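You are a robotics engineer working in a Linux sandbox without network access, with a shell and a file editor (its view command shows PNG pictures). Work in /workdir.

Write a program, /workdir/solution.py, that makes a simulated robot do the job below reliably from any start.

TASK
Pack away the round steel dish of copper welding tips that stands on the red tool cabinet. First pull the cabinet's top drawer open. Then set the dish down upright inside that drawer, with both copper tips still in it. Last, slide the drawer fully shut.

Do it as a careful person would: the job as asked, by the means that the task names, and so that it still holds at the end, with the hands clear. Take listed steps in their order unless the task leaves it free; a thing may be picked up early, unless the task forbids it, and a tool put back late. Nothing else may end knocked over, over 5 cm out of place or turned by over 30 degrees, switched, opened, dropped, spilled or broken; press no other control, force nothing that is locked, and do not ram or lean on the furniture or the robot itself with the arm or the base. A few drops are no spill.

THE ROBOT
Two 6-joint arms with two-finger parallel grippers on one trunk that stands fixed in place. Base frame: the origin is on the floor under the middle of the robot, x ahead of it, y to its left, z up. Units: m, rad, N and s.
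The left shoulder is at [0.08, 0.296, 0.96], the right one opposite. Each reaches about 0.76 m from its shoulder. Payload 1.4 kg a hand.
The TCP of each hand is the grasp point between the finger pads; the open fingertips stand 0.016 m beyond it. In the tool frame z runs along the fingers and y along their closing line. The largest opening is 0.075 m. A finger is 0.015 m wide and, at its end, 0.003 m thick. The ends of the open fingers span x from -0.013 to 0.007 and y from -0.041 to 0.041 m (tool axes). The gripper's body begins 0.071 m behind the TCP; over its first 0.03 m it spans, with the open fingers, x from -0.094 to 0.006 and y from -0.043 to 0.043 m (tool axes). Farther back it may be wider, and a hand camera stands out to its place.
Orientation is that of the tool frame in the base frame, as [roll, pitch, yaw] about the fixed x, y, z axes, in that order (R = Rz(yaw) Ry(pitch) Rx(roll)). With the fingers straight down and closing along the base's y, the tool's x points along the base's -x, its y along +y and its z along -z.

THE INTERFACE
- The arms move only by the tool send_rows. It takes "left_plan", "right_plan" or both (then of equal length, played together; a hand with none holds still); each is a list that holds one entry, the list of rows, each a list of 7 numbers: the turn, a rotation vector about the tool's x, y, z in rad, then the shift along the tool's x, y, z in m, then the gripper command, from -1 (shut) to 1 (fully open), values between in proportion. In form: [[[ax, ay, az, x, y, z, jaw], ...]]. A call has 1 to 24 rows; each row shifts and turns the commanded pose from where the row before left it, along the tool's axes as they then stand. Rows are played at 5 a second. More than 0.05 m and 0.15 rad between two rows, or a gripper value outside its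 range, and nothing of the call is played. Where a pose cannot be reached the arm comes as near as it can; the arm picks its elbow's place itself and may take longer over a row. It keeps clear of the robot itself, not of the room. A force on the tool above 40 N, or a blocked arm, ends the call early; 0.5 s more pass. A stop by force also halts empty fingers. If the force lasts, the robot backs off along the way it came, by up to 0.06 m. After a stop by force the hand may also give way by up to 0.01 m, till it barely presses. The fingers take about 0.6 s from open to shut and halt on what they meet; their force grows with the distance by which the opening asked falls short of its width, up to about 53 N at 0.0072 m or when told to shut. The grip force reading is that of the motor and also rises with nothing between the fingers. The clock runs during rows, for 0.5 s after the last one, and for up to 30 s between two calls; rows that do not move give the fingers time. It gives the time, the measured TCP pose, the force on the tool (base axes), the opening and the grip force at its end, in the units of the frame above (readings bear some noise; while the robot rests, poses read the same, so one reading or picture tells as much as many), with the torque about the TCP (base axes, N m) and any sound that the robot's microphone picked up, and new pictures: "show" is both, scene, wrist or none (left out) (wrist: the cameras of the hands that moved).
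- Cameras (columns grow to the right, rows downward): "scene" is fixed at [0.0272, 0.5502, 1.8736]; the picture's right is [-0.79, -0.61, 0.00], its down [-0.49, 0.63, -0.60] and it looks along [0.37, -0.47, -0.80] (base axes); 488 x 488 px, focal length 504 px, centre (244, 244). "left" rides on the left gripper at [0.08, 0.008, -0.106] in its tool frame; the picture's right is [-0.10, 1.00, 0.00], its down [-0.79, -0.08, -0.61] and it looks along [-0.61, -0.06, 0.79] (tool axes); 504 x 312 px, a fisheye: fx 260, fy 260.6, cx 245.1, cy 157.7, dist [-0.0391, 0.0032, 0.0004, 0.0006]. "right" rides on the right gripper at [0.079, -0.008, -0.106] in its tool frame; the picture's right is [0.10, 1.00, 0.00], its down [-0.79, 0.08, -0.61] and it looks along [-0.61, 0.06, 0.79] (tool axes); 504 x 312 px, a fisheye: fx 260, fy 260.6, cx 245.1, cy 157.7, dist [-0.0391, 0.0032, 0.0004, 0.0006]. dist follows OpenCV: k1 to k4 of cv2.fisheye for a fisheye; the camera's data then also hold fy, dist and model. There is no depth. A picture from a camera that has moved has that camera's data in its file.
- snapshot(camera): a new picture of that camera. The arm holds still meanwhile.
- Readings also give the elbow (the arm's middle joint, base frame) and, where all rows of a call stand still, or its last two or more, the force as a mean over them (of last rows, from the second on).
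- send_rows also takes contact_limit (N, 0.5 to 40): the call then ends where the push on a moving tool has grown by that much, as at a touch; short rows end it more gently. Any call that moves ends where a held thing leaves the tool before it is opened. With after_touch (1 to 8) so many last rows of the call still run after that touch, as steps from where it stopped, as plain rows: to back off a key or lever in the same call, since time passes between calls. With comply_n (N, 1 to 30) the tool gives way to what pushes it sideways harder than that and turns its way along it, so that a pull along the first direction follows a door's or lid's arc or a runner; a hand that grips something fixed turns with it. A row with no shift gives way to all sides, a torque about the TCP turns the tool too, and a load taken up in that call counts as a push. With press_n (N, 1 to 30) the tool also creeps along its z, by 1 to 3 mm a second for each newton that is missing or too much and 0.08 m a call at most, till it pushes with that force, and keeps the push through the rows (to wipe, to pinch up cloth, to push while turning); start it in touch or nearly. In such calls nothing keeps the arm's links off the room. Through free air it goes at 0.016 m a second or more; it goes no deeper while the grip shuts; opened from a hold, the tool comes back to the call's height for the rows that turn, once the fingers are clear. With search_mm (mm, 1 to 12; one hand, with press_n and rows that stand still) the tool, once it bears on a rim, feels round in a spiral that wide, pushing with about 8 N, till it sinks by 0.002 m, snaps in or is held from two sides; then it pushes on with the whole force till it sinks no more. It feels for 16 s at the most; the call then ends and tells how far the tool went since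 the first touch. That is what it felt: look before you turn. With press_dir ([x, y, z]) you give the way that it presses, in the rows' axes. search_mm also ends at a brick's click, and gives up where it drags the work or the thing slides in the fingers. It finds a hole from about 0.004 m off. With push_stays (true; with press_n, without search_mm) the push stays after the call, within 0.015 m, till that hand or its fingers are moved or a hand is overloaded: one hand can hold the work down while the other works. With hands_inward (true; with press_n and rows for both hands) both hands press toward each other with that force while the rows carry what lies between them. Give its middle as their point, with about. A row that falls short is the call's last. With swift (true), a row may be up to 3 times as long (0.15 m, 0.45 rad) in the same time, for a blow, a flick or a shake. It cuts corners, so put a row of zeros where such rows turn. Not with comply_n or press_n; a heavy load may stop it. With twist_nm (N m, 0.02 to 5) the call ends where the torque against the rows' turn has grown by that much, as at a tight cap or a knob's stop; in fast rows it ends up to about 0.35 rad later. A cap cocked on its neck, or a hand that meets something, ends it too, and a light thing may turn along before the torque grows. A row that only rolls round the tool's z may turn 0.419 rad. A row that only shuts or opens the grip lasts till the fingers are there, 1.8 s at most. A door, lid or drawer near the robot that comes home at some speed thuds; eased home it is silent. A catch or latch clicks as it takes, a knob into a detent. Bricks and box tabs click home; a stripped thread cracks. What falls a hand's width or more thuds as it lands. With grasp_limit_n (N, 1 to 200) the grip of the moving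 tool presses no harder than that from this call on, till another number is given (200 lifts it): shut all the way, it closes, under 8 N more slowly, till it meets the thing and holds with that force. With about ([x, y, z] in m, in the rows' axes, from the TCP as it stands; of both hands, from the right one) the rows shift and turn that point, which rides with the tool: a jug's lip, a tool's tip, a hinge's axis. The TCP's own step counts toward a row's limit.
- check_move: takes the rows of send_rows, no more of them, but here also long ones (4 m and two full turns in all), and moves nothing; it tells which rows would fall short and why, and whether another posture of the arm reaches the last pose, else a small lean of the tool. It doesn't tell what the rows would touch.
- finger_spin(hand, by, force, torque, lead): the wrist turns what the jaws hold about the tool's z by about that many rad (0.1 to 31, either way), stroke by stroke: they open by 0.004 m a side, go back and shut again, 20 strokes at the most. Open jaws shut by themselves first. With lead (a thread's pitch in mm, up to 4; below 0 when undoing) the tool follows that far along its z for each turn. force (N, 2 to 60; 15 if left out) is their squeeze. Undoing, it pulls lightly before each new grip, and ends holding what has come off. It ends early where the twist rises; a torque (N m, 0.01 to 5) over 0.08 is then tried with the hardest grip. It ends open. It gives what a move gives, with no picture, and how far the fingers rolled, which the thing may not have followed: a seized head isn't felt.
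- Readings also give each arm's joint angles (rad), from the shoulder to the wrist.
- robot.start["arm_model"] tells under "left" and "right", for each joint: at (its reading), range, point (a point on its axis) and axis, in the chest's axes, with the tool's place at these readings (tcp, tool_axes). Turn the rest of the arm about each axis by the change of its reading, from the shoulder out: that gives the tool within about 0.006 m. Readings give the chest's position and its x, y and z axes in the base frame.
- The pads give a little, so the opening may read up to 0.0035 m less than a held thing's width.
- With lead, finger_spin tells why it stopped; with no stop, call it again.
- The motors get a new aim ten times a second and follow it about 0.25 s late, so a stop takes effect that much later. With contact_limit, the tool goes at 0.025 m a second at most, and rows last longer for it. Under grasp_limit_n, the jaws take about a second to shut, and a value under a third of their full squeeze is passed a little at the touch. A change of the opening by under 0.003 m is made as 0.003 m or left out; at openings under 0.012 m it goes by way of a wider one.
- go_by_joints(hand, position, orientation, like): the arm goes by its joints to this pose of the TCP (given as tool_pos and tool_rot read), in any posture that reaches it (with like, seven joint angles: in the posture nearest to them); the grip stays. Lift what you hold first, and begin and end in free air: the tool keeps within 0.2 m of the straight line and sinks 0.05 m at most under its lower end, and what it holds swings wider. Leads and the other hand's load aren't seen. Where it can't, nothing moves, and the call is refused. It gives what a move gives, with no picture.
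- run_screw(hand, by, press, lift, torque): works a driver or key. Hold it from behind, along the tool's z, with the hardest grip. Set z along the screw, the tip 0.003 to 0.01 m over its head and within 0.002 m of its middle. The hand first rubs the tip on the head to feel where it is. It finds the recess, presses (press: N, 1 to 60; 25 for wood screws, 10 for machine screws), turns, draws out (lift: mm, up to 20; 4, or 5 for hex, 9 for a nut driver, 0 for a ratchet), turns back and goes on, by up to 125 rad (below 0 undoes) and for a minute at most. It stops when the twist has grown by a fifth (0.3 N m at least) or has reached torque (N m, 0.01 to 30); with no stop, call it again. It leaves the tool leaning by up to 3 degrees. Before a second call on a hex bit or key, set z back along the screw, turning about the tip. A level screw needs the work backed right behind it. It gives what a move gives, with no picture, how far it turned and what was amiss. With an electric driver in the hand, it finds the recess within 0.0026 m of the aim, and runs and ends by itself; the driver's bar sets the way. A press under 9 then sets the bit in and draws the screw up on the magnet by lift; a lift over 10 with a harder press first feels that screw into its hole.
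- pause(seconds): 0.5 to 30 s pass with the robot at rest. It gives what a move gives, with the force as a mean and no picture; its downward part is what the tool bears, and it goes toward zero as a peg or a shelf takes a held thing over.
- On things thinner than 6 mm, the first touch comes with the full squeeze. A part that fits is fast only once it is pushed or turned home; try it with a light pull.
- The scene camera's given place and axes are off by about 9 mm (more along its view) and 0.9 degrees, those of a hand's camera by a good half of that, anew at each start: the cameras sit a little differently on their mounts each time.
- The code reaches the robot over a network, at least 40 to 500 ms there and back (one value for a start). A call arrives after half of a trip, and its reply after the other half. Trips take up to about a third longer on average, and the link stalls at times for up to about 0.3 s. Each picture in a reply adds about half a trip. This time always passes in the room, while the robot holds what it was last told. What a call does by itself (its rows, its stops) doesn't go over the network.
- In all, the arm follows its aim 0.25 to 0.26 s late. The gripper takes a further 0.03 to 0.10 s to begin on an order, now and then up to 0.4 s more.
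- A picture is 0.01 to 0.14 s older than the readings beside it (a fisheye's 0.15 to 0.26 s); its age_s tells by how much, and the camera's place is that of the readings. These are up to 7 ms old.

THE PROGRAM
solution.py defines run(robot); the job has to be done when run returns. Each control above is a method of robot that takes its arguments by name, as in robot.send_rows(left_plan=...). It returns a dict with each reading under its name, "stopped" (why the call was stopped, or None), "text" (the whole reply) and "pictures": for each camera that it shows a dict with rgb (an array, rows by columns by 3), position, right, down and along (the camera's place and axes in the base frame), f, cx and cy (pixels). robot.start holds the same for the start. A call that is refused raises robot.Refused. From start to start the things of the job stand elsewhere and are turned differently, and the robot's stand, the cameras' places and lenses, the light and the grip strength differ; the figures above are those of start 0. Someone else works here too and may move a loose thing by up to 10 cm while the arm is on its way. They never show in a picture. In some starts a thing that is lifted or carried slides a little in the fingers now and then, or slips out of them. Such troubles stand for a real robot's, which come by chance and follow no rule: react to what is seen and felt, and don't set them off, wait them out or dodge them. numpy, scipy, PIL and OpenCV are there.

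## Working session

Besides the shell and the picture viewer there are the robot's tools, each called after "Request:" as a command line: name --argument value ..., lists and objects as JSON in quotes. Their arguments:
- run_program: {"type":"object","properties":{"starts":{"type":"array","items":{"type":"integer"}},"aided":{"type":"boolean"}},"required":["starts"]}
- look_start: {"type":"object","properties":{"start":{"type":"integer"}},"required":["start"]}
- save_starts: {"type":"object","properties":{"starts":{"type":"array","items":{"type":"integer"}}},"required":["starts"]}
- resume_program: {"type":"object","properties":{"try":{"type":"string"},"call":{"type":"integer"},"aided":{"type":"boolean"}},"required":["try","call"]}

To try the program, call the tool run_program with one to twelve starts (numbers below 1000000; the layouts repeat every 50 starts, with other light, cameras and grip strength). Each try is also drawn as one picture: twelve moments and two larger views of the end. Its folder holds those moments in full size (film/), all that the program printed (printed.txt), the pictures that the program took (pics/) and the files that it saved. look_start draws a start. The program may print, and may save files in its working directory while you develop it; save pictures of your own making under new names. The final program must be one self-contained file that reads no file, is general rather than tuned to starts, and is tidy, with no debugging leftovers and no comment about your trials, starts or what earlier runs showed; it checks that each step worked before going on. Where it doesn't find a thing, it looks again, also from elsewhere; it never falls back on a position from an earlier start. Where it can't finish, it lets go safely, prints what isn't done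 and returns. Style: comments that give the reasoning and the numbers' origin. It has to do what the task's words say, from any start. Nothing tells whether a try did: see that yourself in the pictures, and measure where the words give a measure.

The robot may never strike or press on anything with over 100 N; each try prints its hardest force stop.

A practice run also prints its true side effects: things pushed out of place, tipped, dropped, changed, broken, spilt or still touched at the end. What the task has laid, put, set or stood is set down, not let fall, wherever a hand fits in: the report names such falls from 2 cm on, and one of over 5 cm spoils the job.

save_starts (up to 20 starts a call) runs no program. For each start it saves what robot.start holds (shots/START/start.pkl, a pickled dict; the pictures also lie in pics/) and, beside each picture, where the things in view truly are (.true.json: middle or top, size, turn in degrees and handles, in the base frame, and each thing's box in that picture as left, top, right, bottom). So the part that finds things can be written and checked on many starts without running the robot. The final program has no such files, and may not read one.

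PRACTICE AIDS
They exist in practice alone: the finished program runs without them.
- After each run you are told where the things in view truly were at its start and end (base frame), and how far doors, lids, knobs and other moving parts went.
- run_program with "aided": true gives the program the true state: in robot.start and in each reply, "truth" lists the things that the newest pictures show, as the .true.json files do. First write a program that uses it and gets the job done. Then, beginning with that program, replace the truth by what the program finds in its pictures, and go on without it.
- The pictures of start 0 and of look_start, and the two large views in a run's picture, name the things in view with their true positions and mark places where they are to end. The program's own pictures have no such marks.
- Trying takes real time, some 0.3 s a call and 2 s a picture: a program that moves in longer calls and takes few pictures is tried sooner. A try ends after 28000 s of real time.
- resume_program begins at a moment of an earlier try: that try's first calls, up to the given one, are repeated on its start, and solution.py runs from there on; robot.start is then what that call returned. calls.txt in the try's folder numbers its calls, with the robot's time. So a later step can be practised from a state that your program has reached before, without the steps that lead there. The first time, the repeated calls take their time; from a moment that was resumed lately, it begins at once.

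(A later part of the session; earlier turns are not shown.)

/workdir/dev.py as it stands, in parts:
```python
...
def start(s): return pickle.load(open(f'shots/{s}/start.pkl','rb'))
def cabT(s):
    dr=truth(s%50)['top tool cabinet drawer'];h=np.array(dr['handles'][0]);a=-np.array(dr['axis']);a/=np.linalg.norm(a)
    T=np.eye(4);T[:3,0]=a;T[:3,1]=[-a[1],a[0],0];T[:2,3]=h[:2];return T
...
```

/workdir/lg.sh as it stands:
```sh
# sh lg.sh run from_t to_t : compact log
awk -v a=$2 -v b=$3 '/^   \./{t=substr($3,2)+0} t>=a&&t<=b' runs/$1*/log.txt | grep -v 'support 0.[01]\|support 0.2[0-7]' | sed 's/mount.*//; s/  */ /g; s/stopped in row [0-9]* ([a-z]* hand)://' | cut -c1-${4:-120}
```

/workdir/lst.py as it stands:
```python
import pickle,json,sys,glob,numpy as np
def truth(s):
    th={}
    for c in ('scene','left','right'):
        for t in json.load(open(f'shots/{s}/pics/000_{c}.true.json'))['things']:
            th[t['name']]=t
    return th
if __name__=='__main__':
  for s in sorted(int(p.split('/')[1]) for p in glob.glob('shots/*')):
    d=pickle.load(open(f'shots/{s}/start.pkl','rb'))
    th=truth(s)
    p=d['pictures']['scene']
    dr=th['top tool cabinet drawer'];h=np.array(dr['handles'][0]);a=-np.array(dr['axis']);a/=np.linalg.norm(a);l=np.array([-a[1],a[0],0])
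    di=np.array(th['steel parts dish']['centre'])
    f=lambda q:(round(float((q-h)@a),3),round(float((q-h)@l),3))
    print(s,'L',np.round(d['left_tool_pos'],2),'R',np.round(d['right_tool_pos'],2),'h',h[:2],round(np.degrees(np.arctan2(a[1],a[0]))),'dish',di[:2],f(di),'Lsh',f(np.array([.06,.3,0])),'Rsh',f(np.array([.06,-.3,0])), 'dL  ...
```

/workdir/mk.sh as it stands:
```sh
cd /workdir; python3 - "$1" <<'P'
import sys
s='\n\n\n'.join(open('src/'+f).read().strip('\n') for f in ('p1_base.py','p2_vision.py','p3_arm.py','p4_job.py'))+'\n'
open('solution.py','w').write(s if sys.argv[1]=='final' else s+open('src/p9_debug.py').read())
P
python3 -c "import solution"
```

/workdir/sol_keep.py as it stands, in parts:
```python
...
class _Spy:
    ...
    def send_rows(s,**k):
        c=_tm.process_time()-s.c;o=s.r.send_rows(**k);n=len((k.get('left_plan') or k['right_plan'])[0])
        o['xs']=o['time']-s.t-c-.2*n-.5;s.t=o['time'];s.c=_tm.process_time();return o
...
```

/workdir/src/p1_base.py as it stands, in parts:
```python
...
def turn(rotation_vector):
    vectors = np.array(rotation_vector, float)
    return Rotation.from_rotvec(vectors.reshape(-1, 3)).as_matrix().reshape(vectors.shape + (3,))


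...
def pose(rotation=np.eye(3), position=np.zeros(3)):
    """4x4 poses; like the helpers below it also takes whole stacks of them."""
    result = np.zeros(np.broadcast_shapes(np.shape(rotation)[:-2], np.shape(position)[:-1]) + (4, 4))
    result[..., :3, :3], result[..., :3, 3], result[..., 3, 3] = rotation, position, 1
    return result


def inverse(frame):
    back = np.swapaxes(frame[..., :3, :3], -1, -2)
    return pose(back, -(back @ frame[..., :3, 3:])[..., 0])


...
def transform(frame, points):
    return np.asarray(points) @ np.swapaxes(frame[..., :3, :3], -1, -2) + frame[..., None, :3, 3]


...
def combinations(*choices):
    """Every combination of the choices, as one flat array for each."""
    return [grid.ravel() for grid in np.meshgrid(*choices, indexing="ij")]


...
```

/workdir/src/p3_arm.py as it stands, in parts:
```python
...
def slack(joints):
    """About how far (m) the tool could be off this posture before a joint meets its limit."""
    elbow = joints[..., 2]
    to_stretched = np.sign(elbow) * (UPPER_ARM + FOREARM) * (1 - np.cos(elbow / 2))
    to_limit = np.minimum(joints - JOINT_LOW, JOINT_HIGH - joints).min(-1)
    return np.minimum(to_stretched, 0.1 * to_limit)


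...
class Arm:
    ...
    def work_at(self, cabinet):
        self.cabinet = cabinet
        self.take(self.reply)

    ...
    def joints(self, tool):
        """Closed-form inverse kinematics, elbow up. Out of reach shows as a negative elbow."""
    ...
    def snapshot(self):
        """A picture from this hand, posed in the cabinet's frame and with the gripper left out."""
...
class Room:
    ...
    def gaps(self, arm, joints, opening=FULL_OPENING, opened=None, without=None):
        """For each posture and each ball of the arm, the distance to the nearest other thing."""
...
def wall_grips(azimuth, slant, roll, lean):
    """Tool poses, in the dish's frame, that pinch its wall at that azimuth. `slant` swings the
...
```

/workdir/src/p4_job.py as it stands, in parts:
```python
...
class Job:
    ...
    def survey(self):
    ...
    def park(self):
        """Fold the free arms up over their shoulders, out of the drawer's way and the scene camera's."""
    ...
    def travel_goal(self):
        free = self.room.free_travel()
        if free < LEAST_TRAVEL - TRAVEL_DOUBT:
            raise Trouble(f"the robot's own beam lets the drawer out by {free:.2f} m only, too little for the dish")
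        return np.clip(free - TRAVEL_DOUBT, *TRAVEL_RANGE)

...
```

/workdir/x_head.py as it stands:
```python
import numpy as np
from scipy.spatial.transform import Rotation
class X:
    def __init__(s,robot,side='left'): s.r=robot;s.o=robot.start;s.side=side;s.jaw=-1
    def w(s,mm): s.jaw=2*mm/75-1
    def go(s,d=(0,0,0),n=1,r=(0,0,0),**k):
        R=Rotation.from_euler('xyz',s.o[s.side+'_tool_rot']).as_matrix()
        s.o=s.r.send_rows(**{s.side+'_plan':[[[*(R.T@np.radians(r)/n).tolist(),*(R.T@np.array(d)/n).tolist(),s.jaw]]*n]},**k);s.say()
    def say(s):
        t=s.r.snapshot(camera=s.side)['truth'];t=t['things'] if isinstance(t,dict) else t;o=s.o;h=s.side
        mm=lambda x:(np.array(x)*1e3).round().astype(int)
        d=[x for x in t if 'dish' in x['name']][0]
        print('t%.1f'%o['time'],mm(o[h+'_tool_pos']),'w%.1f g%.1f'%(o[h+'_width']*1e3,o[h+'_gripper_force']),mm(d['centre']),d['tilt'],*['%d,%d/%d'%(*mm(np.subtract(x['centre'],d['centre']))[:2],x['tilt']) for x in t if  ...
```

Request:
resume_program --try "069_start523" --call 32 --aided true

```text
start 523: the program ran to its end; ended at 95 s after 50 calls; force stops 0; side effects: tip dish is still touched; cabinet drawer6 is still touched; picture: runs/075_start523/film.png
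truly, at the start (base frame, m): top tool cabinet drawer middle [0.673, 0.206, 0.872], slid to 0.0 (shut 0.0, open 0.375); steel parts dish middle [0.703, 0.103, 0.981], turned -45.0 degrees; sanding block middle [0.516, 0.332, 0.975], turned 45.0 degrees; new contact tip middle [0.689, 0.117, 0.977], turned -45.0 degrees; new contact tip middle [0.717, 0.089, 0.977], turned -45.0 degrees; second tool cabinet drawer middle [0.673, 0.206, 0.779], slid to 0.0 (shut 0.0, open 0.375); third tool cabinet drawer middle [0.673, 0.206, 0.685], slid to 0.0 (shut 0.0, open 0.375); vice handle middle [0.698, -0.603, 0.928], turned to 0.0 degrees (shut 0.0, open 8640.0); ink pad middle [0.936, 0.238, 0.966], turned -45.0 degrees
truly, at the end (base frame, m): top tool cabinet drawer middle [0.484, 0.017, 0.872], slid to 0.2673 (shut 0.0, open 0.375); steel parts dish middle [0.698, 0.106, 0.981], turned -36.0 degrees; top tool cabinet drawer inside top [0.547, 0.08, 0.852], turned -45.0 degrees; new contact tip middle [0.681, 0.117, 0.977], turned -36.0 degrees; new contact tip middle [0.711, 0.095, 0.977], turned -37.0 degrees; sanding block middle [0.516, 0.332, 0.975], turned 45.0 degrees; third tool cabinet drawer middle [0.673, 0.206, 0.685], slid to 0.0 (shut 0.0, open 0.375); ink pad middle [0.936, 0.238, 0.966], turned -45.0 degrees; fourth tool cabinet drawer middle [0.673, 0.206, 0.592], slid to 0.0 (shut 0.0, open 0.375); rubber stamp middle [1.042, 0.16, 0.999], turned -45.0 degrees
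truly, parts that move: top tool cabinet drawer slides from 0 (shut) to 375 (open) mm: 0 at the start, 0 to 267.3 on the way, 267.3 at the end; second tool cabinet drawer slides from 0 (shut) to 375 (open) mm: 0 at the start, 0 to 0 on the way, 0 at the end; third tool cabinet drawer slides from 0 (shut) to 375 (open) mm: 0 at the start, 0 to 0 on the way, 0 at the end; vice handle turns from 0 (shut) to 8640 (open) degrees: 0 at the start, 0 to 0 on the way, 0 at the end; fourth tool cabinet drawer slides from 0 (shut) to 375 (open) mm: 0 at the start, 0 to 0 on the way, 0 at the end
0:13.9/7 2:13.9/7 9:12.9/0L 13:13.2/1 11:12.9/0 14:12.9/1 6:12.9/0 0:13.5/2 2:12.9/0 t62.8 [ 627  128 1002] w12.9 g0.5 [696 108 981] 0 -15,13/0 14,-12/0 
6:12.9/0 10:12.9/0 14:12.9/1 17:12.9/0 11:12.9/0 17:12.9/0 6:12.9/0 -1:13.2/2 1:12.9/0 t70.8 [ 628  127 1001] w12.9 g0.0 [697 107 981] 0 -16,13/0 13,-12/0 
6:12.9/0 11:12.9/0 14:12.9/0 18:12.9/0 12:12.9/0 18:12.9/0 6:12.9/0 -0:13.2/1 1:12.9/0 t78.7 [ 628  127 1001] w12.9 g0.1 [697 106 981] 0 -16,12/0 13,-11/0 
5:12.9/0 11:12.9/0 15:12.9/0 19:12.9/0 16:12.9/0 18:12.9/1 5:12.9/0 -1:13.2/1 0:12.9/0 t86.6 [ 629  126 1000] w12.9 g0.2 [697 106 981] 0 -16,11/0 13,-11/0 
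6:12.9/0 10:12.9/0 14:12.9/0 18:12.9/1 15:12.9/0 18:12.9/0 5:12.9/0 -0:13.2/2 1:12.9/0 t94.4 [ 629  126 1001] w12.9 g0.3 [698 106 981] 0 -17,11/0 13,-11/0
```

```bash
cd /workdir && grep held runs/069_start514*/log.txt | grep -v '^   '; awk '$2>69 && $2<78' runs/069_start514*/calls.txt; cat x_head.py > solution.py && cat >> solution.py <<'E'
def run(robot):
    x=X(robot);x.w(14.8);x.say()
E
```

```text
held r70.6 z39.2 az145 flare19.4 twist4.0 slant26.5 roll-1
held r72.9 z40.9 az143 flare19.2 twist4.6 slant25.2 roll-1
held r71.5 z39.5 az144 flare19.2 twist3.7 slant26.3 roll-1
held r72.6 z41.0 az141 flare19.0 twist5.3 slant25.3 roll-1
35 69.5 s send_rows
36 70.6 s send_rows
37 71.6 s send_rows
38 74.6 s send_rows
39 75.8 s send_rows
40 77.3 s send_rows
```

Request:
resume_program --try "069_start514" --call 38 --aided true

```text
start 514: the program ran to its end; ended at 75 s after 1 calls; force stops 0; side effects: tip was pushed out of place; tip was pushed out of place; cabinet drawer6 is still touched; picture: runs/076_start514/film.png
truly, at the start (base frame, m): top tool cabinet drawer middle [0.814, 0.206, 0.872], slid to 0.0 (shut 0.0, open 0.375); steel parts dish middle [0.768, 0.18, 0.981], turned -45.0 degrees; parts bin middle [0.368, 0.65, 0.86], turned -49.0 degrees; sanding block middle [0.658, 0.332, 0.975], turned 45.0 degrees
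truly, at the end (base frame, m): top tool cabinet drawer middle [0.624, 0.016, 0.872], slid to 0.2691 (shut 0.0, open 0.375); steel parts dish middle [0.754, 0.192, 0.981], turned -47.0 degrees; new contact tip middle [0.718, 0.205, 0.977], turned -35.0 degrees; new contact tip middle [0.745, 0.193, 0.977], turned -116.0 degrees; sanding block middle [0.658, 0.332, 0.975], turned 45.0 degrees; ink pad middle [1.001, 0.314, 0.966], turned -45.0 degrees; third tool cabinet drawer middle [0.814, 0.206, 0.685], slid to 0.0 (shut 0.0, open 0.375); rubber stamp middle [1.107, 0.236, 0.999], turned -45.0 degrees
truly, parts that move: top tool cabinet drawer slides from 0 (shut) to 375 (open) mm: 0 at the start, 0 to 269.1 on the way, 269.1 at the end; second tool cabinet drawer slides from 0 (shut) to 375 (open) mm: 0 at the start, 0 to 0 on the way, 0 at the end; third tool cabinet drawer slides from 0 (shut) to 375 (open) mm: 0 at the start, 0 to 0 on the way, 0 at the end; fourth tool cabinet drawer slides from 0 (shut) to 375 (open) mm: 0 at the start, 0 to 0 on the way, 0 at the end
t74.6 [ 660  213 1028] w15.2 g0.1 [754 192 981] 0 -36,13/120 -9,1/60 : the held thing left the tool;
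```

```bash
cd /workdir && awk '$2>59 && $2<66' runs/069_start514*/calls.txt; sh lg.sh 069_start514 59 64 | tail -3; cat > x_cyc2.py <<'E'
import numpy as np
from scipy.spatial.transform import Rotation
class X:
    def __init__(s,robot,side='left'): s.r=robot;s.o=robot.start;s.side=side;s.jaw=-1;s.out=[]
    def w(s,mm): s.jaw=2*mm/75-1
    @property
    def width(s): return s.o[s.side+'_width']*1e3
    @property
    def g(s): return s.o[s.side+'_gripper_force']
    @property
    def pos(s): return np.array(s.o[s.side+'_tool_pos'])
    def go(s,d=(0,0,0),n=1,r=(0,0,0),**k):
        R=Rotation.from_euler('xyz',s.o[s.side+'_tool_rot']).as_matrix()
        s.o=s.r.send_rows(**{s.side+'_plan':[[[*(R.T@np.radians(r)/n).tolist(),*(R.T@np.array(d)/n).tolist(),s.jaw]]*n]},**k)
    def truth(s):
        t=s.r.snapshot(camera=s.side)['truth'];t=t['things'] if isinstance(t,dict) else t
        d=[x for x in t if 'dish' in x['name']][0];s.c=np.array(d['centre']);s.tilt=d['tilt']
        s.tips=np.array([np.subtract(x['centre'],d['centre']) for x in t if 'tip' in x['name']])
    def say(s,tag): s.out.append('%s%.1f/%.0f%s'%(tag,s.width,s.g,'L' if s.o['stopped'] else ''))
def A(x): x.w(x.width+.5);x.go(grasp_limit_n=200)
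def B(x):
    w=x.width;x.w(w+3.5);x.go(grasp_limit_n=200);x.say('o');x.w(w-1.0);x.go()
def cycles(robot,ask,schemes):
    x=X(robot);x.truth();rel=x.pos-x.c;out=rel*[1,1,0]/np.linalg.norm(rel[:2]);axis=np.cross([0,0,1],out)
    for f in schemes:
        x.w(28);x.go(grasp_limit_n=200);x.truth()
        for i in range(4):
            if np.linalg.norm(x.c+rel-x.pos)>.002: x.go(x.c+rel-x.pos,2)
        x.truth();t0=x.tips
        x.w(ask);x.go(grasp_limit_n=2);x.say('c');w0=x.width;f(x);x.say('f');z=x.pos[2];p0=x.pos;up=0
        x.go(r=5*axis,n=5)
        for dz in (.02,.01,.007,.007,.007,.007):
            if x.pos[2]<z+.008: x.go((0,0,dz),1 if dz<.01 else 2);up+=dz
            if x.o['stopped'] or x.width<w0-1.5: x.say('!')
        for i in range(6):
            x.go(axis*.008*(1 if i<3 else -1)+(p0-x.pos)@out*out*.3)
            if x.o['stopped'] or x.width<w0-1.5: x.say('!')
        x.truth();x.say('up z%.0f %d° '%(x.c[2]*1e3-981,x.tilt))
        x.go(p0-x.pos,5,r=-5*axis)
        for i in range(6):
            if x.pos[2]>z: x.go((0,0,-.008))
        x.truth();x.say('d')
        j=np.abs(x.tips-t0).max()*1e3 if len(t0)==len(x.tips)>0 else -1
        print(f.__name__,*x.out,'jolt%.0f'%j);x.out=[]
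E
cp x_cyc2.py solution.py; echo 'def run(robot): cycles(robot,13.6,[A,B]*7)' >> solution.py
```

```text
29 60.3 s send_rows
30 62.2 s send_rows
31 64.0 s send_rows
32 65.0 s send_rows
 . l t60 d [0 0 0] at [ 63 77 1011] F [ 2 -1 2] w28.5 g0 x0.8 sl 30 
 . l t62 d [ 12 -19 -26] at [ 75 57 987] F [-7 13 -4] w28.5 g0 x0.4 sl 19 
 . l t64 d [0 0 0] at [ 75 59 983] F [-1 4 -1] w14.3 g4 x1.1 sl 18 
```

Request:
resume_program --try "069_start514" --call 30 --aided true

```text
start 514: the program ran to its end; ended at 426 s after 316 calls; force stops 0; side effects: tip was pushed out of place; tip dish is still touched; cabinet drawer6 is still touched; picture: runs/077_start514/film.png
truly, at the start (base frame, m): top tool cabinet drawer middle [0.814, 0.206, 0.872], slid to 0.0 (shut 0.0, open 0.375); steel parts dish middle [0.768, 0.18, 0.981], turned -45.0 degrees; parts bin middle [0.368, 0.65, 0.86], turned -49.0 degrees; sanding block middle [0.658, 0.332, 0.975], turned 45.0 degrees
truly, at the end (base frame, m): top tool cabinet drawer middle [0.623, 0.014, 0.872], slid to 0.2707 (shut 0.0, open 0.375); steel parts dish middle [0.793, 0.145, 0.981], turned -47.0 degrees; top tool cabinet drawer inside top [0.686, 0.078, 0.852], turned -45.0 degrees; new contact tip middle [0.751, 0.165, 0.977], turned -88.0 degrees; sanding block middle [0.658, 0.332, 0.975], turned 45.0 degrees; ink pad middle [1.001, 0.314, 0.966], turned -45.0 degrees; third tool cabinet drawer middle [0.814, 0.206, 0.685], slid to 0.0 (shut 0.0, open 0.375); rubber stamp middle [1.107, 0.236, 0.999], turned -45.0 degrees; fourth tool cabinet drawer middle [0.814, 0.206, 0.592], slid to 0.0 (shut 0.0, open 0.375)
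truly, parts that move: top tool cabinet drawer slides from 0 (shut) to 375 (open) mm: 0 at the start, 0 to 270.7 on the way, 270.7 at the end; second tool cabinet drawer slides from 0 (shut) to 375 (open) mm: 0 at the start, 0 to 0 on the way, 0 at the end; third tool cabinet drawer slides from 0 (shut) to 375 (open) mm: 0 at the start, 0 to 0 on the way, 0 at the end; fourth tool cabinet drawer slides from 0 (shut) to 375 (open) mm: 0 at the start, 0 to 0 on the way, 0 at the end
A c13.9/7 f13.9/6 up z7 0° 13.9/8 d13.3/4 jolt1
B c13.9/4 o17.0/0 f13.6/3 !13.0/0L !13.0/0L !13.0/0L !13.0/0L !13.0/0L !13.0/0L up z0 0° 13.0/1 d13.9/5 jolt2
A c12.7/5 f12.7/4 up z0 0° 11.8/0 d11.8/0 jolt1
B c16.4/3 o19.5/0 f16.1/4 up z3 4° 16.4/6 d15.5/1 jolt1
A c16.1/4 f16.1/4 !15.8/1L up z0 0° 15.8/1L d15.5/0 jolt1
B c11.8/1 o15.8/0 f11.2/2 !10.9/0L !10.9/0L !10.9/0L !10.9/0L !10.9/0L !10.9/0L up z0 0° 10.9/1 d10.9/1 jolt1
A c16.4/1 f16.4/1 !16.4/0L up z0 0° 16.4/1 d16.4/1 jolt1
B c13.0/3 o17.0/0 f12.7/4 !11.8/0L up z0 0° 11.8/0 d12.1/2 jolt1
A c14.6/5 f14.6/4 up z0 0° 14.6/5 d14.9/7 jolt0
B c15.8/5 o19.8/0 f16.1/7 up z9 1° 16.1/8 d15.5/5 jolt2
A c14.3/4L f14.3/4 up z11 3° 14.9/8 d14.6/7 jolt62
B c15.5/3L o18.6/0 f15.5/5 !14.6/0L !14.6/0L !14.6/0L !14.6/0L !14.6/0L !14.6/0L up z0 0° 14.6/1 d14.9/2 jolt4
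A c15.8/5 f15.8/5 up z1 2° 16.1/7 d15.8/5 jolt1
B c16.4/4 o19.5/0 f16.4/5 !15.5/0L !15.5/0L !15.5/0L !15.5/0L !15.5/0L !15.5/0L up z0 0° 15.5/1 d16.1/4 jolt28
```

```bash
cd /workdir && cat x_head.py > solution.py && cat >> solution.py <<'E'
import time
def run(robot):
    x=X(robot);x.jaw=float(np.clip(2 * (0.0129+0.0005) / 0.075 - 1, -1, 1))
    time.sleep(.2);x.go((0,0,.007))
    for s in (.1,.3,.5,1,3):
        time.sleep(s);x.go()
    for s in (.1,.3):
        time.sleep(s);x.go((0,0,.003),2)
E
```

```text
(no output)
```

Request:
resume_program --try "069_start523" --call 32 --aided true

```text
start 523: the program ran to its end; ended at 68 s after 16 calls; force stops 0; side effects: tip dish is still touched; cabinet drawer6 is still touched; picture: runs/078_start523/film.png
truly, at the start (base frame, m): top tool cabinet drawer middle [0.673, 0.206, 0.872], slid to 0.0 (shut 0.0, open 0.375); steel parts dish middle [0.703, 0.103, 0.981], turned -45.0 degrees; sanding block middle [0.516, 0.332, 0.975], turned 45.0 degrees; new contact tip middle [0.689, 0.117, 0.977], turned -45.0 degrees; new contact tip middle [0.717, 0.089, 0.977], turned -45.0 degrees; second tool cabinet drawer middle [0.673, 0.206, 0.779], slid to 0.0 (shut 0.0, open 0.375); third tool cabinet drawer middle [0.673, 0.206, 0.685], slid to 0.0 (shut 0.0, open 0.375); vice handle middle [0.698, -0.603, 0.928], turned to 0.0 degrees (shut 0.0, open 8640.0); ink pad middle [0.936, 0.238, 0.966], turned -45.0 degrees
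truly, at the end (base frame, m): top tool cabinet drawer middle [0.483, 0.017, 0.872], slid to 0.2674 (shut 0.0, open 0.375); steel parts dish middle [0.692, 0.109, 0.989], turned -43.0 degrees; top tool cabinet drawer inside top [0.547, 0.08, 0.852], turned -45.0 degrees; new contact tip middle [0.677, 0.123, 0.986], turned -43.0 degrees; new contact tip middle [0.706, 0.096, 0.985], turned -43.0 degrees; sanding block middle [0.516, 0.332, 0.975], turned 45.0 degrees; third tool cabinet drawer middle [0.673, 0.206, 0.685], slid to 0.0 (shut 0.0, open 0.375); ink pad middle [0.936, 0.238, 0.966], turned -45.0 degrees; fourth tool cabinet drawer middle [0.673, 0.206, 0.592], slid to 0.0 (shut 0.0, open 0.375); rubber stamp middle [1.042, 0.16, 0.999], turned -45.0 degrees
truly, parts that move: top tool cabinet drawer slides from 0 (shut) to 375 (open) mm: 0 at the start, 0 to 267.4 on the way, 267.4 at the end; second tool cabinet drawer slides from 0 (shut) to 375 (open) mm: 0 at the start, 0 to 0 on the way, 0 at the end; third tool cabinet drawer slides from 0 (shut) to 375 (open) mm: 0 at the start, 0 to 0 on the way, 0 at the end; vice handle turns from 0 (shut) to 8640 (open) degrees: 0 at the start, 0 to 0 on the way, 0 at the end; fourth tool cabinet drawer slides from 0 (shut) to 375 (open) mm: 0 at the start, 0 to 0 on the way, 0 at the end
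t55.3 [ 626  125 1001] w13.9 g6.5 [694 108 981] 0 -15,13/0 14,-14/0 
t56.4 [ 626  125 1001] w13.9 g6.7 [694 108 981] 0 -15,13/0 14,-14/0 
t57.5 [ 626  125 1002] w13.9 g6.9 [694 108 981] 1 -15,13/1 14,-14/1 
t58.9 [ 626  125 1002] w13.9 g7.3 [694 108 981] 1 -15,13/1 14,-14/1 
t60.8 [ 626  125 1002] w13.9 g7.2 [694 108 981] 1 -15,13/1 14,-14/1 
t64.9 [ 626  125 1002] w13.9 g7.6 [694 108 982] 1 -15,14/1 14,-14/1 
t66.0 [ 624  126 1005] w13.9 g8.3 [692 109 984] 1 -15,14/1 14,-14/1 
t67.4 [ 624  126 1009] w13.9 g7.2 [692 109 989] 1 -15,14/1 14,-13/1
```

```bash
cd /workdir && cat x_head.py > solution.py && cat >> solution.py <<'E'
def run(robot):
    x=X(robot)
    for w in (13.8,14.2,14.6,13.4,13.2,13,12.8,12.6,12.4,12.2,12,11.8,11.6,11.4):
        x.say=lambda:print('%.1f:%.1f/%.0f%s'%(w,x.o['left_width']*1e3,x.o['left_gripper_force'],'L' if x.o['stopped'] else ''),end=' ')
        x.w(w);x.go();x.go((0,0.0005,0))
E
```

```text
(no output)
```

Request:
resume_program --try "069_start523" --call 32

```text
start 523: the program ran to its end; ended at 77 s after 28 calls; force stops 0; side effects: tip dish is still touched; cabinet drawer6 is still touched; picture: runs/079_start523/film.png
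truly, at the start (base frame, m): top tool cabinet drawer middle [0.673, 0.206, 0.872], slid to 0.0 (shut 0.0, open 0.375); steel parts dish middle [0.703, 0.103, 0.981], turned -45.0 degrees; sanding block middle [0.516, 0.332, 0.975], turned 45.0 degrees; new contact tip middle [0.689, 0.117, 0.977], turned -45.0 degrees; new contact tip middle [0.717, 0.089, 0.977], turned -45.0 degrees; second tool cabinet drawer middle [0.673, 0.206, 0.779], slid to 0.0 (shut 0.0, open 0.375); third tool cabinet drawer middle [0.673, 0.206, 0.685], slid to 0.0 (shut 0.0, open 0.375); vice handle middle [0.698, -0.603, 0.928], turned to 0.0 degrees (shut 0.0, open 8640.0); ink pad middle [0.936, 0.238, 0.966], turned -45.0 degrees
truly, at the end (base frame, m): top tool cabinet drawer middle [0.483, 0.017, 0.872], slid to 0.2676 (shut 0.0, open 0.375); steel parts dish middle [0.697, 0.109, 0.984], turned -43.0 degrees; top tool cabinet drawer inside top [0.547, 0.08, 0.852], turned -45.0 degrees; new contact tip middle [0.683, 0.123, 0.979], turned -43.0 degrees; new contact tip middle [0.712, 0.095, 0.982], turned -43.0 degrees; sanding block middle [0.516, 0.332, 0.975], turned 45.0 degrees; third tool cabinet drawer middle [0.673, 0.206, 0.685], slid to 0.0 (shut 0.0, open 0.375); ink pad middle [0.936, 0.238, 0.966], turned -45.0 degrees; fourth tool cabinet drawer middle [0.673, 0.206, 0.592], slid to 0.0 (shut 0.0, open 0.375); rubber stamp middle [1.042, 0.16, 0.999], turned -45.0 degrees
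truly, parts that move: top tool cabinet drawer slides from 0 (shut) to 375 (open) mm: 0 at the start, 0 to 267.6 on the way, 267.6 at the end; second tool cabinet drawer slides from 0 (shut) to 375 (open) mm: 0 at the start, 0 to 0 on the way, 0 at the end; third tool cabinet drawer slides from 0 (shut) to 375 (open) mm: 0 at the start, 0 to 0 on the way, 0 at the end; vice handle turns from 0 (shut) to 8640 (open) degrees: 0 at the start, 0 to 0 on the way, 0 at the end; fourth tool cabinet drawer slides from 0 (shut) to 375 (open) mm: 0 at the start, 0 to 0 on the way, 0 at the end
13.8:13.9/7 13.8:13.9/7 14.2:13.9/7 14.2:13.9/7 14.6:13.9/7 14.6:13.9/7 13.4:13.9/7 13.4:13.9/7 13.2:13.9/7 13.2:13.9/7 13.0:13.9/7 13.0:13.9/7 12.8:13.9/8 12.8:13.9/7 12.6:13.9/7 12.6:13.9/7 12.4:13.9/7 12.4:13.9/8 12.2:13.9/7 12.2:13.9/7 12.0:11.6/3L 12.0:11.6/4 11.8:11.6/4 11.8:11.6/4 11.6:11.6/4 11.6:11.6/4 11.4:11.6/4 11.4:11.6/4
```

```bash
cd /workdir && for d in runs/06[6-9]_*; do echo ${d#runs/} $(grep -c 'DRAG' $d/log.txt) $(grep '^held' $d/log.txt | awk '{print substr($3,2)"/"substr($7,6)}') g$(grep -B1 '^fit_dish' $d/log.txt | grep -o 'w[0-9]\.[0-9] g[0-9]*' | head -1); done
```

```text
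066_start1 5 36.0/-18.5 38.5/-15.6 37.0/-40.6 38.3/-41.1 38.9/-40.7 39.5/-41.6 gw4.9 g54
066_start36 0 g
066_start45 0 36.7/3.4 36.8/3.5 35.4/-8.2 36.9/-7.8 38.2/-4.9 38.1/-4.9 gw2.6 g58
067_start36 2 35.2/-15.3 36.5/-14.7 34.8/-15.4 35.1/-15.0 36.5/-14.7 34.4/-15.8 gw5.1 g54
067_start9 2 37.1/27.8 38.7/27.5 35.0/27.1 36.8/27.4 36.1/27.2 36.2/27.0 g
068_start500 2 30.1/-6.7 33.0/-5.6 34.1/-5.7 33.9/-6.2 gw5.0 g53
068_start501 2 39.5/-42.3 41.0/-38.1 41.0/-37.4 40.9/-37.3 40.1/-37.0 gw9.2 g54
068_start502 2 36.8/26.5 37.0/26.5 37.2/26.9 36.4/26.6 gw6.3 g55
068_start503 0 35.4/2.6 34.7/2.7 35.2/2.5 36.9/2.8 gw2.7 g57
068_start504 2 32.0/-14.9 34.7/-13.7 34.0/-14.8 34.6/-15.1 gw4.7 g56
068_start505 0 34.3/-13.3 37.5/-12.4 35.8/-13.3 34.5/-13.6 gw4.0 g50
068_start506 0 37.7/26.4 37.6/25.8 36.1/25.5 34.9/25.7 gw6.7 g47
068_start507 0 32.7/-13.5 42.5/-3.5 45.7/-4.0 46.7/-4.4 45.8/-4.7 gw5.7 g50
068_start508 0 34.6/2.5 34.5/2.6 34.4/2.8 37.5/5.0 gw3.1 g60
068_start509 2 38.1/25.9 40.2/26.3 40.9/26.4 41.2/26.4 gw5.3 g56
068_start510 0 34.7/13.3 35.6/13.7 35.2/13.7 34.7/14.4 gw6.4 g25
068_start511 0 37.3/26.8 38.7/26.4 38.4/26.9 38.3/26.7 gw6.5 g49
069_start512 0 34.4/14.0 35.5/14.3 36.7/15.1 38.4/15.8 gw6.6 g51
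069_start513 2 36.4/-13.9 38.7/-13.4 40.4/-14.1 41.7/-14.0 gw3.5 g57
069_start514 4 39.2/26.5 40.9/25.2 39.5/26.3 41.0/25.3 gw2.5 g43
069_start515 0 35.0/28.5 36.4/29.2 37.5/29.2 37.8/29.0 gw8.6 g23
069_start516 0 37.3/-2.0 37.2/-1.3 38.2/-1.6 38.9/-2.2 gw2.5 g60
069_start517 2 38.9/32.3 40.4/33.3 42.1/33.2 41.9/33.1 gw7.8 g46
069_start518 0 32.1/2.3 31.9/2.4 32.5/2.5 33.6/3.7 gw3.9 g52
069_start519 2 40.4/15.7 36.7/13.7 39.9/13.7 37.6/14.5 gw6.1 g44
069_start520 0 35.0/18.5 34.2/17.9 34.5/18.0 34.2/18.1 gw6.7 g46
069_start521 0 31.7/-9.1 30.7/-8.7 30.9/-8.7 30.3/-8.8 gw5.7 g49
069_start522 0 34.5/-9.8 34.7/-9.9 35.0/-9.7 35.4/-9.4 gw4.5 g56
069_start523 4 33.6/-10.3 33.9/-10.2 34.4/-10.0 37.6/-8.1 gw3.3 g21
```

```bash
cd /workdir && cat x_head.py > solution.py && cat >> solution.py <<'E'
def run(robot):
    x=X(robot);x.w(13.4);last=[0]
    def say():
        w=x.o['left_width']*1e3
        if abs(w-last[0])>.5 or x.o['stopped']: X.say(x);last[0]=w
    x.say=say
    for i in range(3): x.go((0,0,.007))
    for k in range(6):
        for i in range(12): x.go(np.array((0.002,0.008,0))*(1 if i<6 else -1)+[0,0,(1.02-x.o['left_tool_pos'][2])*.2],1)
        X.say(x)
E
```

```text
(no output)
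```

Request:
resume_program --try "069_start523" --call 32 --aided true

```text
start 523: the program ran to its end; ended at 113 s after 82 calls; force stops 0; side effects: tip dish is still touched; cabinet drawer6 is still touched; picture: runs/080_start523/film.png
truly, at the start (base frame, m): top tool cabinet drawer middle [0.673, 0.206, 0.872], slid to 0.0 (shut 0.0, open 0.375); steel parts dish middle [0.703, 0.103, 0.981], turned -45.0 degrees; sanding block middle [0.516, 0.332, 0.975], turned 45.0 degrees; new contact tip middle [0.689, 0.117, 0.977], turned -45.0 degrees; new contact tip middle [0.717, 0.089, 0.977], turned -45.0 degrees; second tool cabinet drawer middle [0.673, 0.206, 0.779], slid to 0.0 (shut 0.0, open 0.375); third tool cabinet drawer middle [0.673, 0.206, 0.685], slid to 0.0 (shut 0.0, open 0.375); vice handle middle [0.698, -0.603, 0.928], turned to 0.0 degrees (shut 0.0, open 8640.0); ink pad middle [0.936, 0.238, 0.966], turned -45.0 degrees
truly, at the end (base frame, m): top tool cabinet drawer middle [0.482, 0.016, 0.872], slid to 0.2689 (shut 0.0, open 0.375); steel parts dish middle [0.693, 0.115, 0.995], turned -43.0 degrees; top tool cabinet drawer inside top [0.546, 0.079, 0.852], turned -45.0 degrees; new contact tip middle [0.678, 0.129, 0.992], turned -43.0 degrees; new contact tip middle [0.707, 0.102, 0.991], turned -43.0 degrees; sanding block middle [0.516, 0.332, 0.975], turned 45.0 degrees; ink pad middle [0.936, 0.238, 0.966], turned -45.0 degrees; third tool cabinet drawer middle [0.673, 0.206, 0.685], slid to 0.0 (shut 0.0, open 0.375); rubber stamp middle [1.042, 0.16, 0.999], turned -45.0 degrees; fourth tool cabinet drawer middle [0.673, 0.206, 0.592], slid to 0.0 (shut 0.0, open 0.375)
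truly, parts that move: top tool cabinet drawer slides from 0 (shut) to 375 (open) mm: 0 at the start, 0 to 268.9 on the way, 268.9 at the end; second tool cabinet drawer slides from 0 (shut) to 375 (open) mm: 0 at the start, 0 to 0 on the way, 0 at the end; third tool cabinet drawer slides from 0 (shut) to 375 (open) mm: 0 at the start, 0 to 0 on the way, 0 at the end; vice handle turns from 0 (shut) to 8640 (open) degrees: 0 at the start, 0 to 0 on the way, 0 at the end; fourth tool cabinet drawer slides from 0 (shut) to 375 (open) mm: 0 at the start, 0 to 0 on the way, 0 at the end
t55.1 [ 626  125 1001] w13.9 g6.6 [694 107 981] 0 -15,14/0 14,-13/0 
t66.3 [ 626  129 1016] w13.9 g8.2 [694 115 994] 2 -14,14/2 15,-14/2 
t75.7 [ 625  130 1016] w14.2 g8.8 [693 115 994] 2 -15,14/2 15,-13/2 
t85.0 [ 625  129 1017] w14.2 g8.3 [693 114 995] 2 -15,14/2 14,-13/2 
t94.4 [ 625  130 1016] w14.2 g8.8 [693 115 993] 2 -15,14/2 14,-13/2 
t103.7 [ 626  130 1014] w14.2 g8.9 [694 115 992] 2 -15,14/2 14,-13/2 
t113.2 [ 625  130 1017] w14.2 g9.2 [693 115 995] 2 -15,14/2 14,-13/2
```

```bash
cd /workdir && sh mk.sh && ls *.py | tr '\n' ' '; cat t18.py | head -40; grep -l plan_pick t*.py
```

```text
cl.py cr.py dev.py e_1.py e_2.py e_3.py e_4.py ed.py geo.py inj1.py lst.py show.py sm.py sol_final1.py sol_keep.py solution.py t1.py t10.py t11.py t12.py t13.py t14.py t15.py t16.py t17.py t18.py t19.py t2.py t20.py t3.py t4.py t5.py t6.py t7.py t8.py t9.py tips.py tv.py vis.py x_cyc.py x_cyc2.py x_head.py from vis import *
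import multiprocessing as mp
def job(d):
    s=int(d.split('start')[1]);C=cabT(s);T=truth(s%50)
    b=T.get('sanding block')
    if b:
        c=transform(inverse(C),[b['centre']])[0];yaw=np.radians(b['yaw'])-np.arctan2(C[1,0],C[0,0])
        h=np.abs(turn(yaw*UP)[:2,:2])@(np.array(b['size'][:2])/2);tb=np.r_[c[:2]-h,c[:2]+h]
    else: tb=None
    o=[]
    for v in views(d[5:]):
        if not v.fits or (v.fisheye is not None and v.opening<.02): continue
        r=find_block(v)
        if r is None:
            if v.fisheye is None: o.append('S-')
            continue
        el=np.degrees(np.arcsin(unit(v.pose[:3,3]-r.mean(0)-.015*UP)[2]))
        e=np.r_[r[0,:2],r[1,:2]]-(tb if tb is not None else 0)
        o.append(('S' if v.fisheye is None else 'h%d:%.0f'%(v.n,el))+('ok' if np.abs(e).max()<.025 else str((e*1e3).round().astype(int)).replace('  ',' ')))
    return '%d %s '%(s,None if tb is None else (tb*1e3).round().astype(int))+' '.join(o)
if __name__=='__main__':
    cv2.setNumThreads(1)
    print('\n'.join(mp.Pool(4).map(job,sorted(sum((glob.glob('runs/%s*'%r) for r in sys.argv[1:]),[])))))
t12.py
t7.py
```

```bash
cd /workdir && cat t7.py; cat dev.py | head -40; nproc
```

```text
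# offline planning check on saved starts
import sys,time
from dev import *
src=open('solution.py').read();exec(src)
import builtins
print=lambda *a:None
class R: pass
for s in map(int,sys.argv[1:]):
    r=R();r.start=start(s);j=Job(r);t=time.time();j.survey()
    def mv(arm,target): arm.read=target
    j.room.travel=mv
    try:
        goal=j.travel_goal()
        j.park();a,g=j.plan_pull(goal);a.read=shifted(g,-goal*U);j.puller=a;j.room.opened=goal
        T=truth(s);P=lambda n:transform(inverse(cabT(s)),[T[n]['centre']])[0];j.dish=pose(position=P('steel parts dish')*[1,1,0]+MAT_Z*UP);B=j.room.loose.get('block');j.room.loose.setdefault('block',box((.08,.2),(.165,.235),(.96,.99)))
        o=[s,'goal %d'%(goal*1e3),a.side[0],_mm(j.dish[:2,3]),B if B is None else _mm(B[:,:2].T.ravel())]
        for k in range(3):
            p=j.plan_pick(j.arms,.012+.005*k)
            o+=['|',p.arm.side[0],' '.join(x for x in _gs(p.approach).split()[2:] if x[0]!='t').replace('.0',''),'sl%d'%_mm(slack(p.arm.joints(j.dish@p.approach)))]
            if p.drag is None: break
            o+=['DRAG',_mm(p.drag[:2])];j.dish=shifted(j.dish,p.drag)
        builtins.print(*o)
    except Trouble as e: builtins.print(s,e)
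import pickle,json,glob,numpy as np,cv2
from lst import truth
def start(s): return pickle.load(open(f'shots/{s}/start.pkl','rb'))
def cabT(s):
    dr=truth(s%50)['top tool cabinet drawer'];h=np.array(dr['handles'][0]);a=-np.array(dr['axis']);a/=np.linalg.norm(a)
    T=np.eye(4);T[:3,0]=a;T[:3,1]=[-a[1],a[0],0];T[:2,3]=h[:2];return T
def camT(p):
    T=np.eye(4);R=np.c_[p['right'],p['down'],p['along']];u,_,v=np.linalg.svd(R);T[:3,:3]=u@v;T[:3,3]=p['position'];return T
def ap(T,P): return np.asarray(P)@T[:3,:3].T+T[:3,3]
def proj(p,P,T=None):
    Q=ap(np.linalg.inv(camT(p) if T is None else T),P)
    if p.get('model')=='fisheye':
        r=np.hypot(Q[...,0],Q[...,1])+1e-12;t=np.arctan2(r,Q[...,2]);k=p['dist'];t2=t*t
        s=t*(1+t2*(k[0]+t2*(k[1]+t2*(k[2]+t2*k[3]))))/r
    else: s=1/np.maximum(Q[...,2],1e-6)
    return np.stack([p['cx']+p['f']*s*Q[...,0],p['cy']+p.get('fy',p['f'])*s*Q[...,1]],-1)
def rect(p,T,z,u=(-.1,.6),v=(-.45,.45),res=.002,C=None):
    U,V=np.meshgrid(np.arange(u[1],u[0],-res),np.arange(v[1],v[0],-res),indexing='ij')
    px=proj(p,ap(T,np.stack([U,V,U*0+z],-1)),C).astype(np.float32)
    return cv2.remap(p['rgb'][:,:,::-1].copy(),px[...,0],px[...,1],cv2.INTER_CUBIC)
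def loadpic(f):
    p=json.load(open(f[:-4]+'.json'));p['rgb']=cv2.imread(f)[:,:,::-1].copy();return p
def mont(ims,n,f):
    ims=list(ims)
    while len(ims)%n: ims.append(ims[0]*0)
    cv2.imwrite(f,np.vstack([np.hstack(ims[i:i+n]) for i in range(0,len(ims),n)]))
2
```

```bash
cd /workdir && cat > t21.py <<'E'
# best slack of a true pinch on the far layouts, by slant and lean limit
import sys,time
from dev import *
src=open('solution.py').read();exec(src)
import builtins
print=lambda *a:None
class R: pass
for s in map(int,sys.argv[1:]):
    r=R();r.start=start(s);j=Job(r);j.survey()
    def mv(arm,target): arm.read=target
    j.room.travel=mv
    C=cabT(s);j.room.cabinet=C
    for a in j.arms:a.work_at(C)
    goal=j.travel_goal();j.park();j.room.opened=goal
    T=truth(s);P=lambda n:transform(inverse(C),[T[n]['centre']])[0];j.dish=pose(position=P('steel parts dish')*[1,1,0]+MAT_Z*UP)
    b=T.get('sanding block')
    if b:
        c=P('sanding block');yaw=np.radians(b['yaw'])-np.arctan2(C[1,0],C[0,0]);h=np.abs(turn(yaw*UP)[:2,:2])@(np.array(b['size'][:2])/2)
        j.room.loose['block']=box((c[0]-h[0],c[0]+h[0]),(c[1]-h[1],c[1]+h[1]),(.96,.99))
    az,sl,ro,le=combinations(np.radians(np.arange(0,360,7.5)),np.radians(np.arange(-66,67,6)),[-1,1],np.radians([0,6,9,12,18,24,36]))
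    tools=j.dish@wall_grips(az,sl,ro,le);S=np.full(len(az),-1.)
    for arm in j.arms:
        q=arm.joints(tools);sp=slack(q);ok=sp>-.06
        g=np.full(len(az),-1.);g[ok]=j.room.gaps(arm,np.where(np.arange(6)==2,np.maximum(q[ok],0),q[ok]),opening=.028,without='dish').min(1) if ok.any() else 0
        S=np.maximum(S,np.where(g>0,sp,-1))
    f=lambda a,b:'%4d'%(S[(np.abs(sl)<np.radians(a+1))&(le<np.radians(b+1))].max()*1e3)
    builtins.print('%2d'%s,'lean6:',*[f(a,6) for a in (36,48,60)],'| lean12:',*[f(a,12) for a in (0,36,48,60,66)],'| slant0 lean18,24,36:',*[f(0,b) for b in (18,24,36)],_mm(j.dish[:2,3]))
E
python3 t21.py 0 1 2 4 9 13 14 17 19 23 30 35 36 43 47
```

```text
 0 lean6:    7   19   41 | lean12: -1000   16   34   56   65 | slant0 lean18,24,36:    7   32   64 [158 -49]
 1 lean6: -1000 -1000 -1000 | lean12: -1000 -1000 -1000 -1000    3 | slant0 lean18,24,36: -1000 -1000    7 [156 -50]
 2 lean6: -1000  -17   16 | lean12: -1000   -9    2   27   40 | slant0 lean18,24,36: -1000 -1000   42 [112   6]
 4 lean6: -1000  -44    4 | lean12: -1000 -1000  -16   14   28 | slant0 lean18,24,36: -1000 -1000   31 [112 -92]
 9 lean6: -1000  -39    1 | lean12: -1000 -1000  -22   13   25 | slant0 lean18,24,36: -1000 -1000   29 [112 -13]
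13 lean6: -1000 -1000 -1000 | lean12: -1000 -1000 -1000 -1000 -1000 | slant0 lean18,24,36: -1000 -1000   12 [187 -50]
14 lean6:  -30    0   22 | lean12: -1000    2    6   33   46 | slant0 lean18,24,36: -1000    4   47 [112  14]
17 lean6: -1000  -17    8 | lean12: -1000 -1000    0   19   32 | slant0 lean18,24,36: -1000 -1000   35 [112  -4]
19 lean6:  -14    0   32 | lean12: -1000    3   16   43   56 | slant0 lean18,24,36: -1000   13   52 [112 -83]
23 lean6:   14   32   64 | lean12: -1000   23   48   76   89 | slant0 lean18,24,36:   20   44   68 [112 -95]
30 lean6:  -12    1   14 | lean12: -1000    4   14   28   28 | slant0 lean18,24,36: -1000   12   51 [175 -49]
35 lean6:   16   36   53 | lean12:    0   26   52   66   66 | slant0 lean18,24,36:   25   48   71 [175 -50]
36 lean6:   17   35   68 | lean12: -1000   27   51   79   93 | slant0 lean18,24,36:   23   46   71 [112 -91]
43 lean6: -1000  -17    6 | lean12: -1000 -1000    0   17   30 | slant0 lean18,24,36: -1000 -1000   33 [112  -7]
47 lean6: -1000  -17    6 | lean12: -1000 -1000    0   17   30 | slant0 lean18,24,36: -1000 -1000   33 [112  -7]
```

```bash
cd /workdir && for d in runs/05[5-9]_* runs/06[0-4]_*; do [ -f $d/log.txt ] && grep -l DRAG $d/log.txt >/dev/null && echo ${d#runs/} $(awk '/DRAG/{f=1} f&&/ \. /{for(i=1;i<=NF;i++) if($i~/^w[0-9]/){w=substr($i,2)+0; if(w<25){printf "%s/%s%s ",substr($i,2),substr($(i+1),2),($0~/left the tool/?"L":"");n++} else if(n) exit}}' $d/log.txt | cut -c1-75); done; for d in runs/06[3-6]_*; do [ -f $d/log.txt ] || { echo $d; cut -c1-200 $d/printed.txt | head -12; }; done
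```

```text
059_start363 19.5/7 19.5/6 19.5/7 19.5/7 19.5/7 19.5/7 19.8/8 19.8/8 19.8/8 19.8/8 19.8/
060_start350 12.8/4 12.6/4L 12.8/5 13.0/7 13.0/7 12.0/0L 12.0/0 12.0/0 12.0/0 12.0/0
060_start351 21.6/4 21.6/4 21.8/6 21.6/5 21.8/5 21.8/6 21.8/6 22.0/7 22.0/7 22.0/7 22.0/
060_start359 19.6/4 19.6/3 19.9/6 19.9/6 20.1/6 20.1/7 20.1/7 20.2/8 20.2/8 20.2/8 20.2/
060_start367 17.5/5 17.5/6 17.5/6 17.5/6 17.5/7 17.5/7 17.9/8 17.9/8 17.9/8 17.9/8 17.9/
060_start409 20.2/4 20.2/3 20.2/4 20.2/5 20.2/4 20.2/4 20.5/5 20.5/6 20.5/6 20.2/6 20.2/
060_start413 18.7/6 18.7/5 19.0/7 19.0/7 19.0/7 19.0/6 19.0/7 19.0/8 19.0/7 19.0/8 19.2/
060_start463 18.8/2 18.4/3L 19.2/7 19.2/6 19.2/7 19.2/7 19.2/7 19.2/7 19.2/8 19.2/7 19.2
064_start313 19.9/4 19.9/3 20.4/6 19.9/5 20.2/5 20.4/6 20.4/7 20.4/6 20.4/7 20.4/7 20.4/
064_start350 14.1/4 14.1/4 14.3/6 13.9/3 13.2/0 13.2/0 13.2/0 13.2/0
064_start400 13.0/4L 13.0/5 13.3/5 13.6/6 13.6/7 13.6/8 13.6/8 13.6/8 13.6/8 13.6/8 13.6
064_start402 17.1/4 17.1/4 17.4/6 17.7/6 17.7/7 17.7/7 17.7/8 17.7/7 17.7/8 17.7/8 17.7/
064_start414 15.3/4 15.3/3 15.5/5 15.5/6 15.7/7 16.0/8 16.0/7 16.0/8 16.0/8 16.0/8 16.0/
064_start417 17.2/4 17.2/5 17.5/6 17.5/5 17.5/6 17.5/7 17.5/7 17.5/8 17.5/8 17.5/8 17.5/
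064_start423 13.1/2 13.1/2 13.6/5 13.8/6 14.1/7 14.1/7 14.1/7 14.2/7 14.2/8 14.2/8 14.2/
064_start450 13.6/3 13.6/2 13.9/5 14.3/6 14.6/7 14.6/8 14.6/8 14.6/8 14.6/8 14.6/8 14.6/
runs/063_start350
+.5 f16.0/g4/0°/z0 l16.2/g5/1°/z1 u16.4/g5/1°/z0 u16.2/g4/1°/z1 u16.6/g6/3°/z2 u16.8/g8/5°/z4 u16.8/g8/6°/z15 u16.8/g8/6°/z25 d15.3/g0/0°/z0 LEFT
+.5 c17.0/g3/0°/z0+0.9s f17.0/g3/0°/z0 l17.0/g4/1°/z1 u17.0/g3/3°/z2 u17.4/g7/5°/z4 u17.8/g8/7°/z5 d16.4/g0/0°/z0 LEFT
-.5 c14.1/g3/2°/z1+1.1s f14.1/g3/2°/z1 l14.3/g4/5°/z4 u14.3/g3/1°/z1+0.5s LEFT u14.1/g4/0°/z0+0.5s JOLT21 u14.3/g5/2°/z2 d13.2/g0/0°/z0 LEFT
+.5 c12.8/g2/0°/z0+1.3s JOLT3 f12.8/g2/0°/z0 l13.2/g4/2°/z2 u13.4/g4/2°/z2 u13.9/g7/5°/z4 u13.9/g7/6°/z12 d12.6/g0/0°/z0 LEFT
-.5 c20.8/g4/0°/z0+4.9s JOLT4 f21.4/g3/0°/z0+0.7s l21.0/g0/0°/z0 u20.8/g0/0°/z0 u20.8/g1/0°/z0 u21.0/g0/1°/z1 d20.8/g0/0°/z0
+.5 c16.2/g2/0°/z0+1.1s f16.2/g1/0°/z0 l16.2/g1/0°/z0 u16.0/g0/0°/z0 u16.0/g1/0°/z0 u16.0/g0/2°/z1 d16.0/g0/0°/z0
-.5 c18.3/g1/0°/z0+4.9s f18.3/g1/0°/z0 l18.1/g1/0°/z0 u17.8/g0/0°/z0 u18.1/g0/0°/z0 u18.1/g1/2°/z1 d17.8/g0/0°/z0
```

```bash
cd /workdir && python3 - <<'E'
s=open('x_cyc2.py').read()
s=s[:s.index('def A(x)')].replace("    def go(s,d=(0,0,0),n=1,r=(0,0,0),**k):\n","    track=None\n    def go(s,d=(0,0,0),n=1,r=(0,0,0),**k):\n        if s.track is not None: s.w(s.width+s.track)\n")
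s+='''
def rot(x): return Rotation.from_euler('xyz',x.o[x.side+'_tool_rot'])
def cycles(robot,ask,schemes):
    x=X(robot);x.truth();c0=x.c.copy();rel=x.pos-x.c;out=rel*[1,1,0]/np.linalg.norm(rel[:2]);axis=np.cross([0,0,1],out);R0=rot(x);res={}
    for name,more,dw,track in schemes:
        x.track=None;x.w(28);x.go(grasp_limit_n=200);x.truth()
        Rt=Rotation.from_rotvec(np.radians(more)*axis)*R0;home=x.c+rel;home[2]=c0[2]+rel[2]
        for i in range(5):
            dr=np.degrees((Rt*rot(x).inv()).as_rotvec())
            if np.linalg.norm(home-x.pos)>.003 or np.linalg.norm(dr)>2: x.go(home-x.pos,4,r=dr)
        x.w(ask+.5*more);x.go(grasp_limit_n=2);w0=x.width;x.w(w0+dw);x.go(grasp_limit_n=200);x.track=track;z=x.pos[2];p0=x.pos;L=''
        x.truth();t0=x.tips;goal=p0+(c0-x.c)*[1,1,0]+.012*out+[0,0,.01]
        x.go(r=5*axis,n=5)
        for dz in (.03,.009,.008,.007):
            if x.pos[2]<z+.005: x.go((0,0,dz),1 if dz<.01 else 3,r=axis*dz*95);L+='L'*bool(x.o['stopped'])
        for g in (goal+.03*out,goal):
            x.go(g-x.pos,4);L+='L'*bool(x.o['stopped'])
        held=x.g>4
        x.go((0,0,z-.005-x.pos[2]),5,r=-5*axis)
        for i in range(6):
            if x.pos[2]>z: x.go((0,0,-.006))
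        x.truth()
        j=np.abs(x.tips-t0).max()*1e3 if len(t0)==len(x.tips)>0 else -1
        res.setdefault(name,[]).append('%.0f%s%s%s'%(w0,L[:1],'' if held else '-','J%.0f'%j if j>5 else '?' if j<0 else ''))
    for k in res: print(k,*res[k])
'''
open('x_cyc3.py','w').write(s)
E
cp x_cyc3.py solution.py; echo 'def run(robot): cycles(robot,13.6,[("fix",-3,.5,None),("track",-3,.8,.8),("big",7,.5,None),("bigtrack",7,.8,.8)]*14)' >> solution.py
```

```text
(no output)
```

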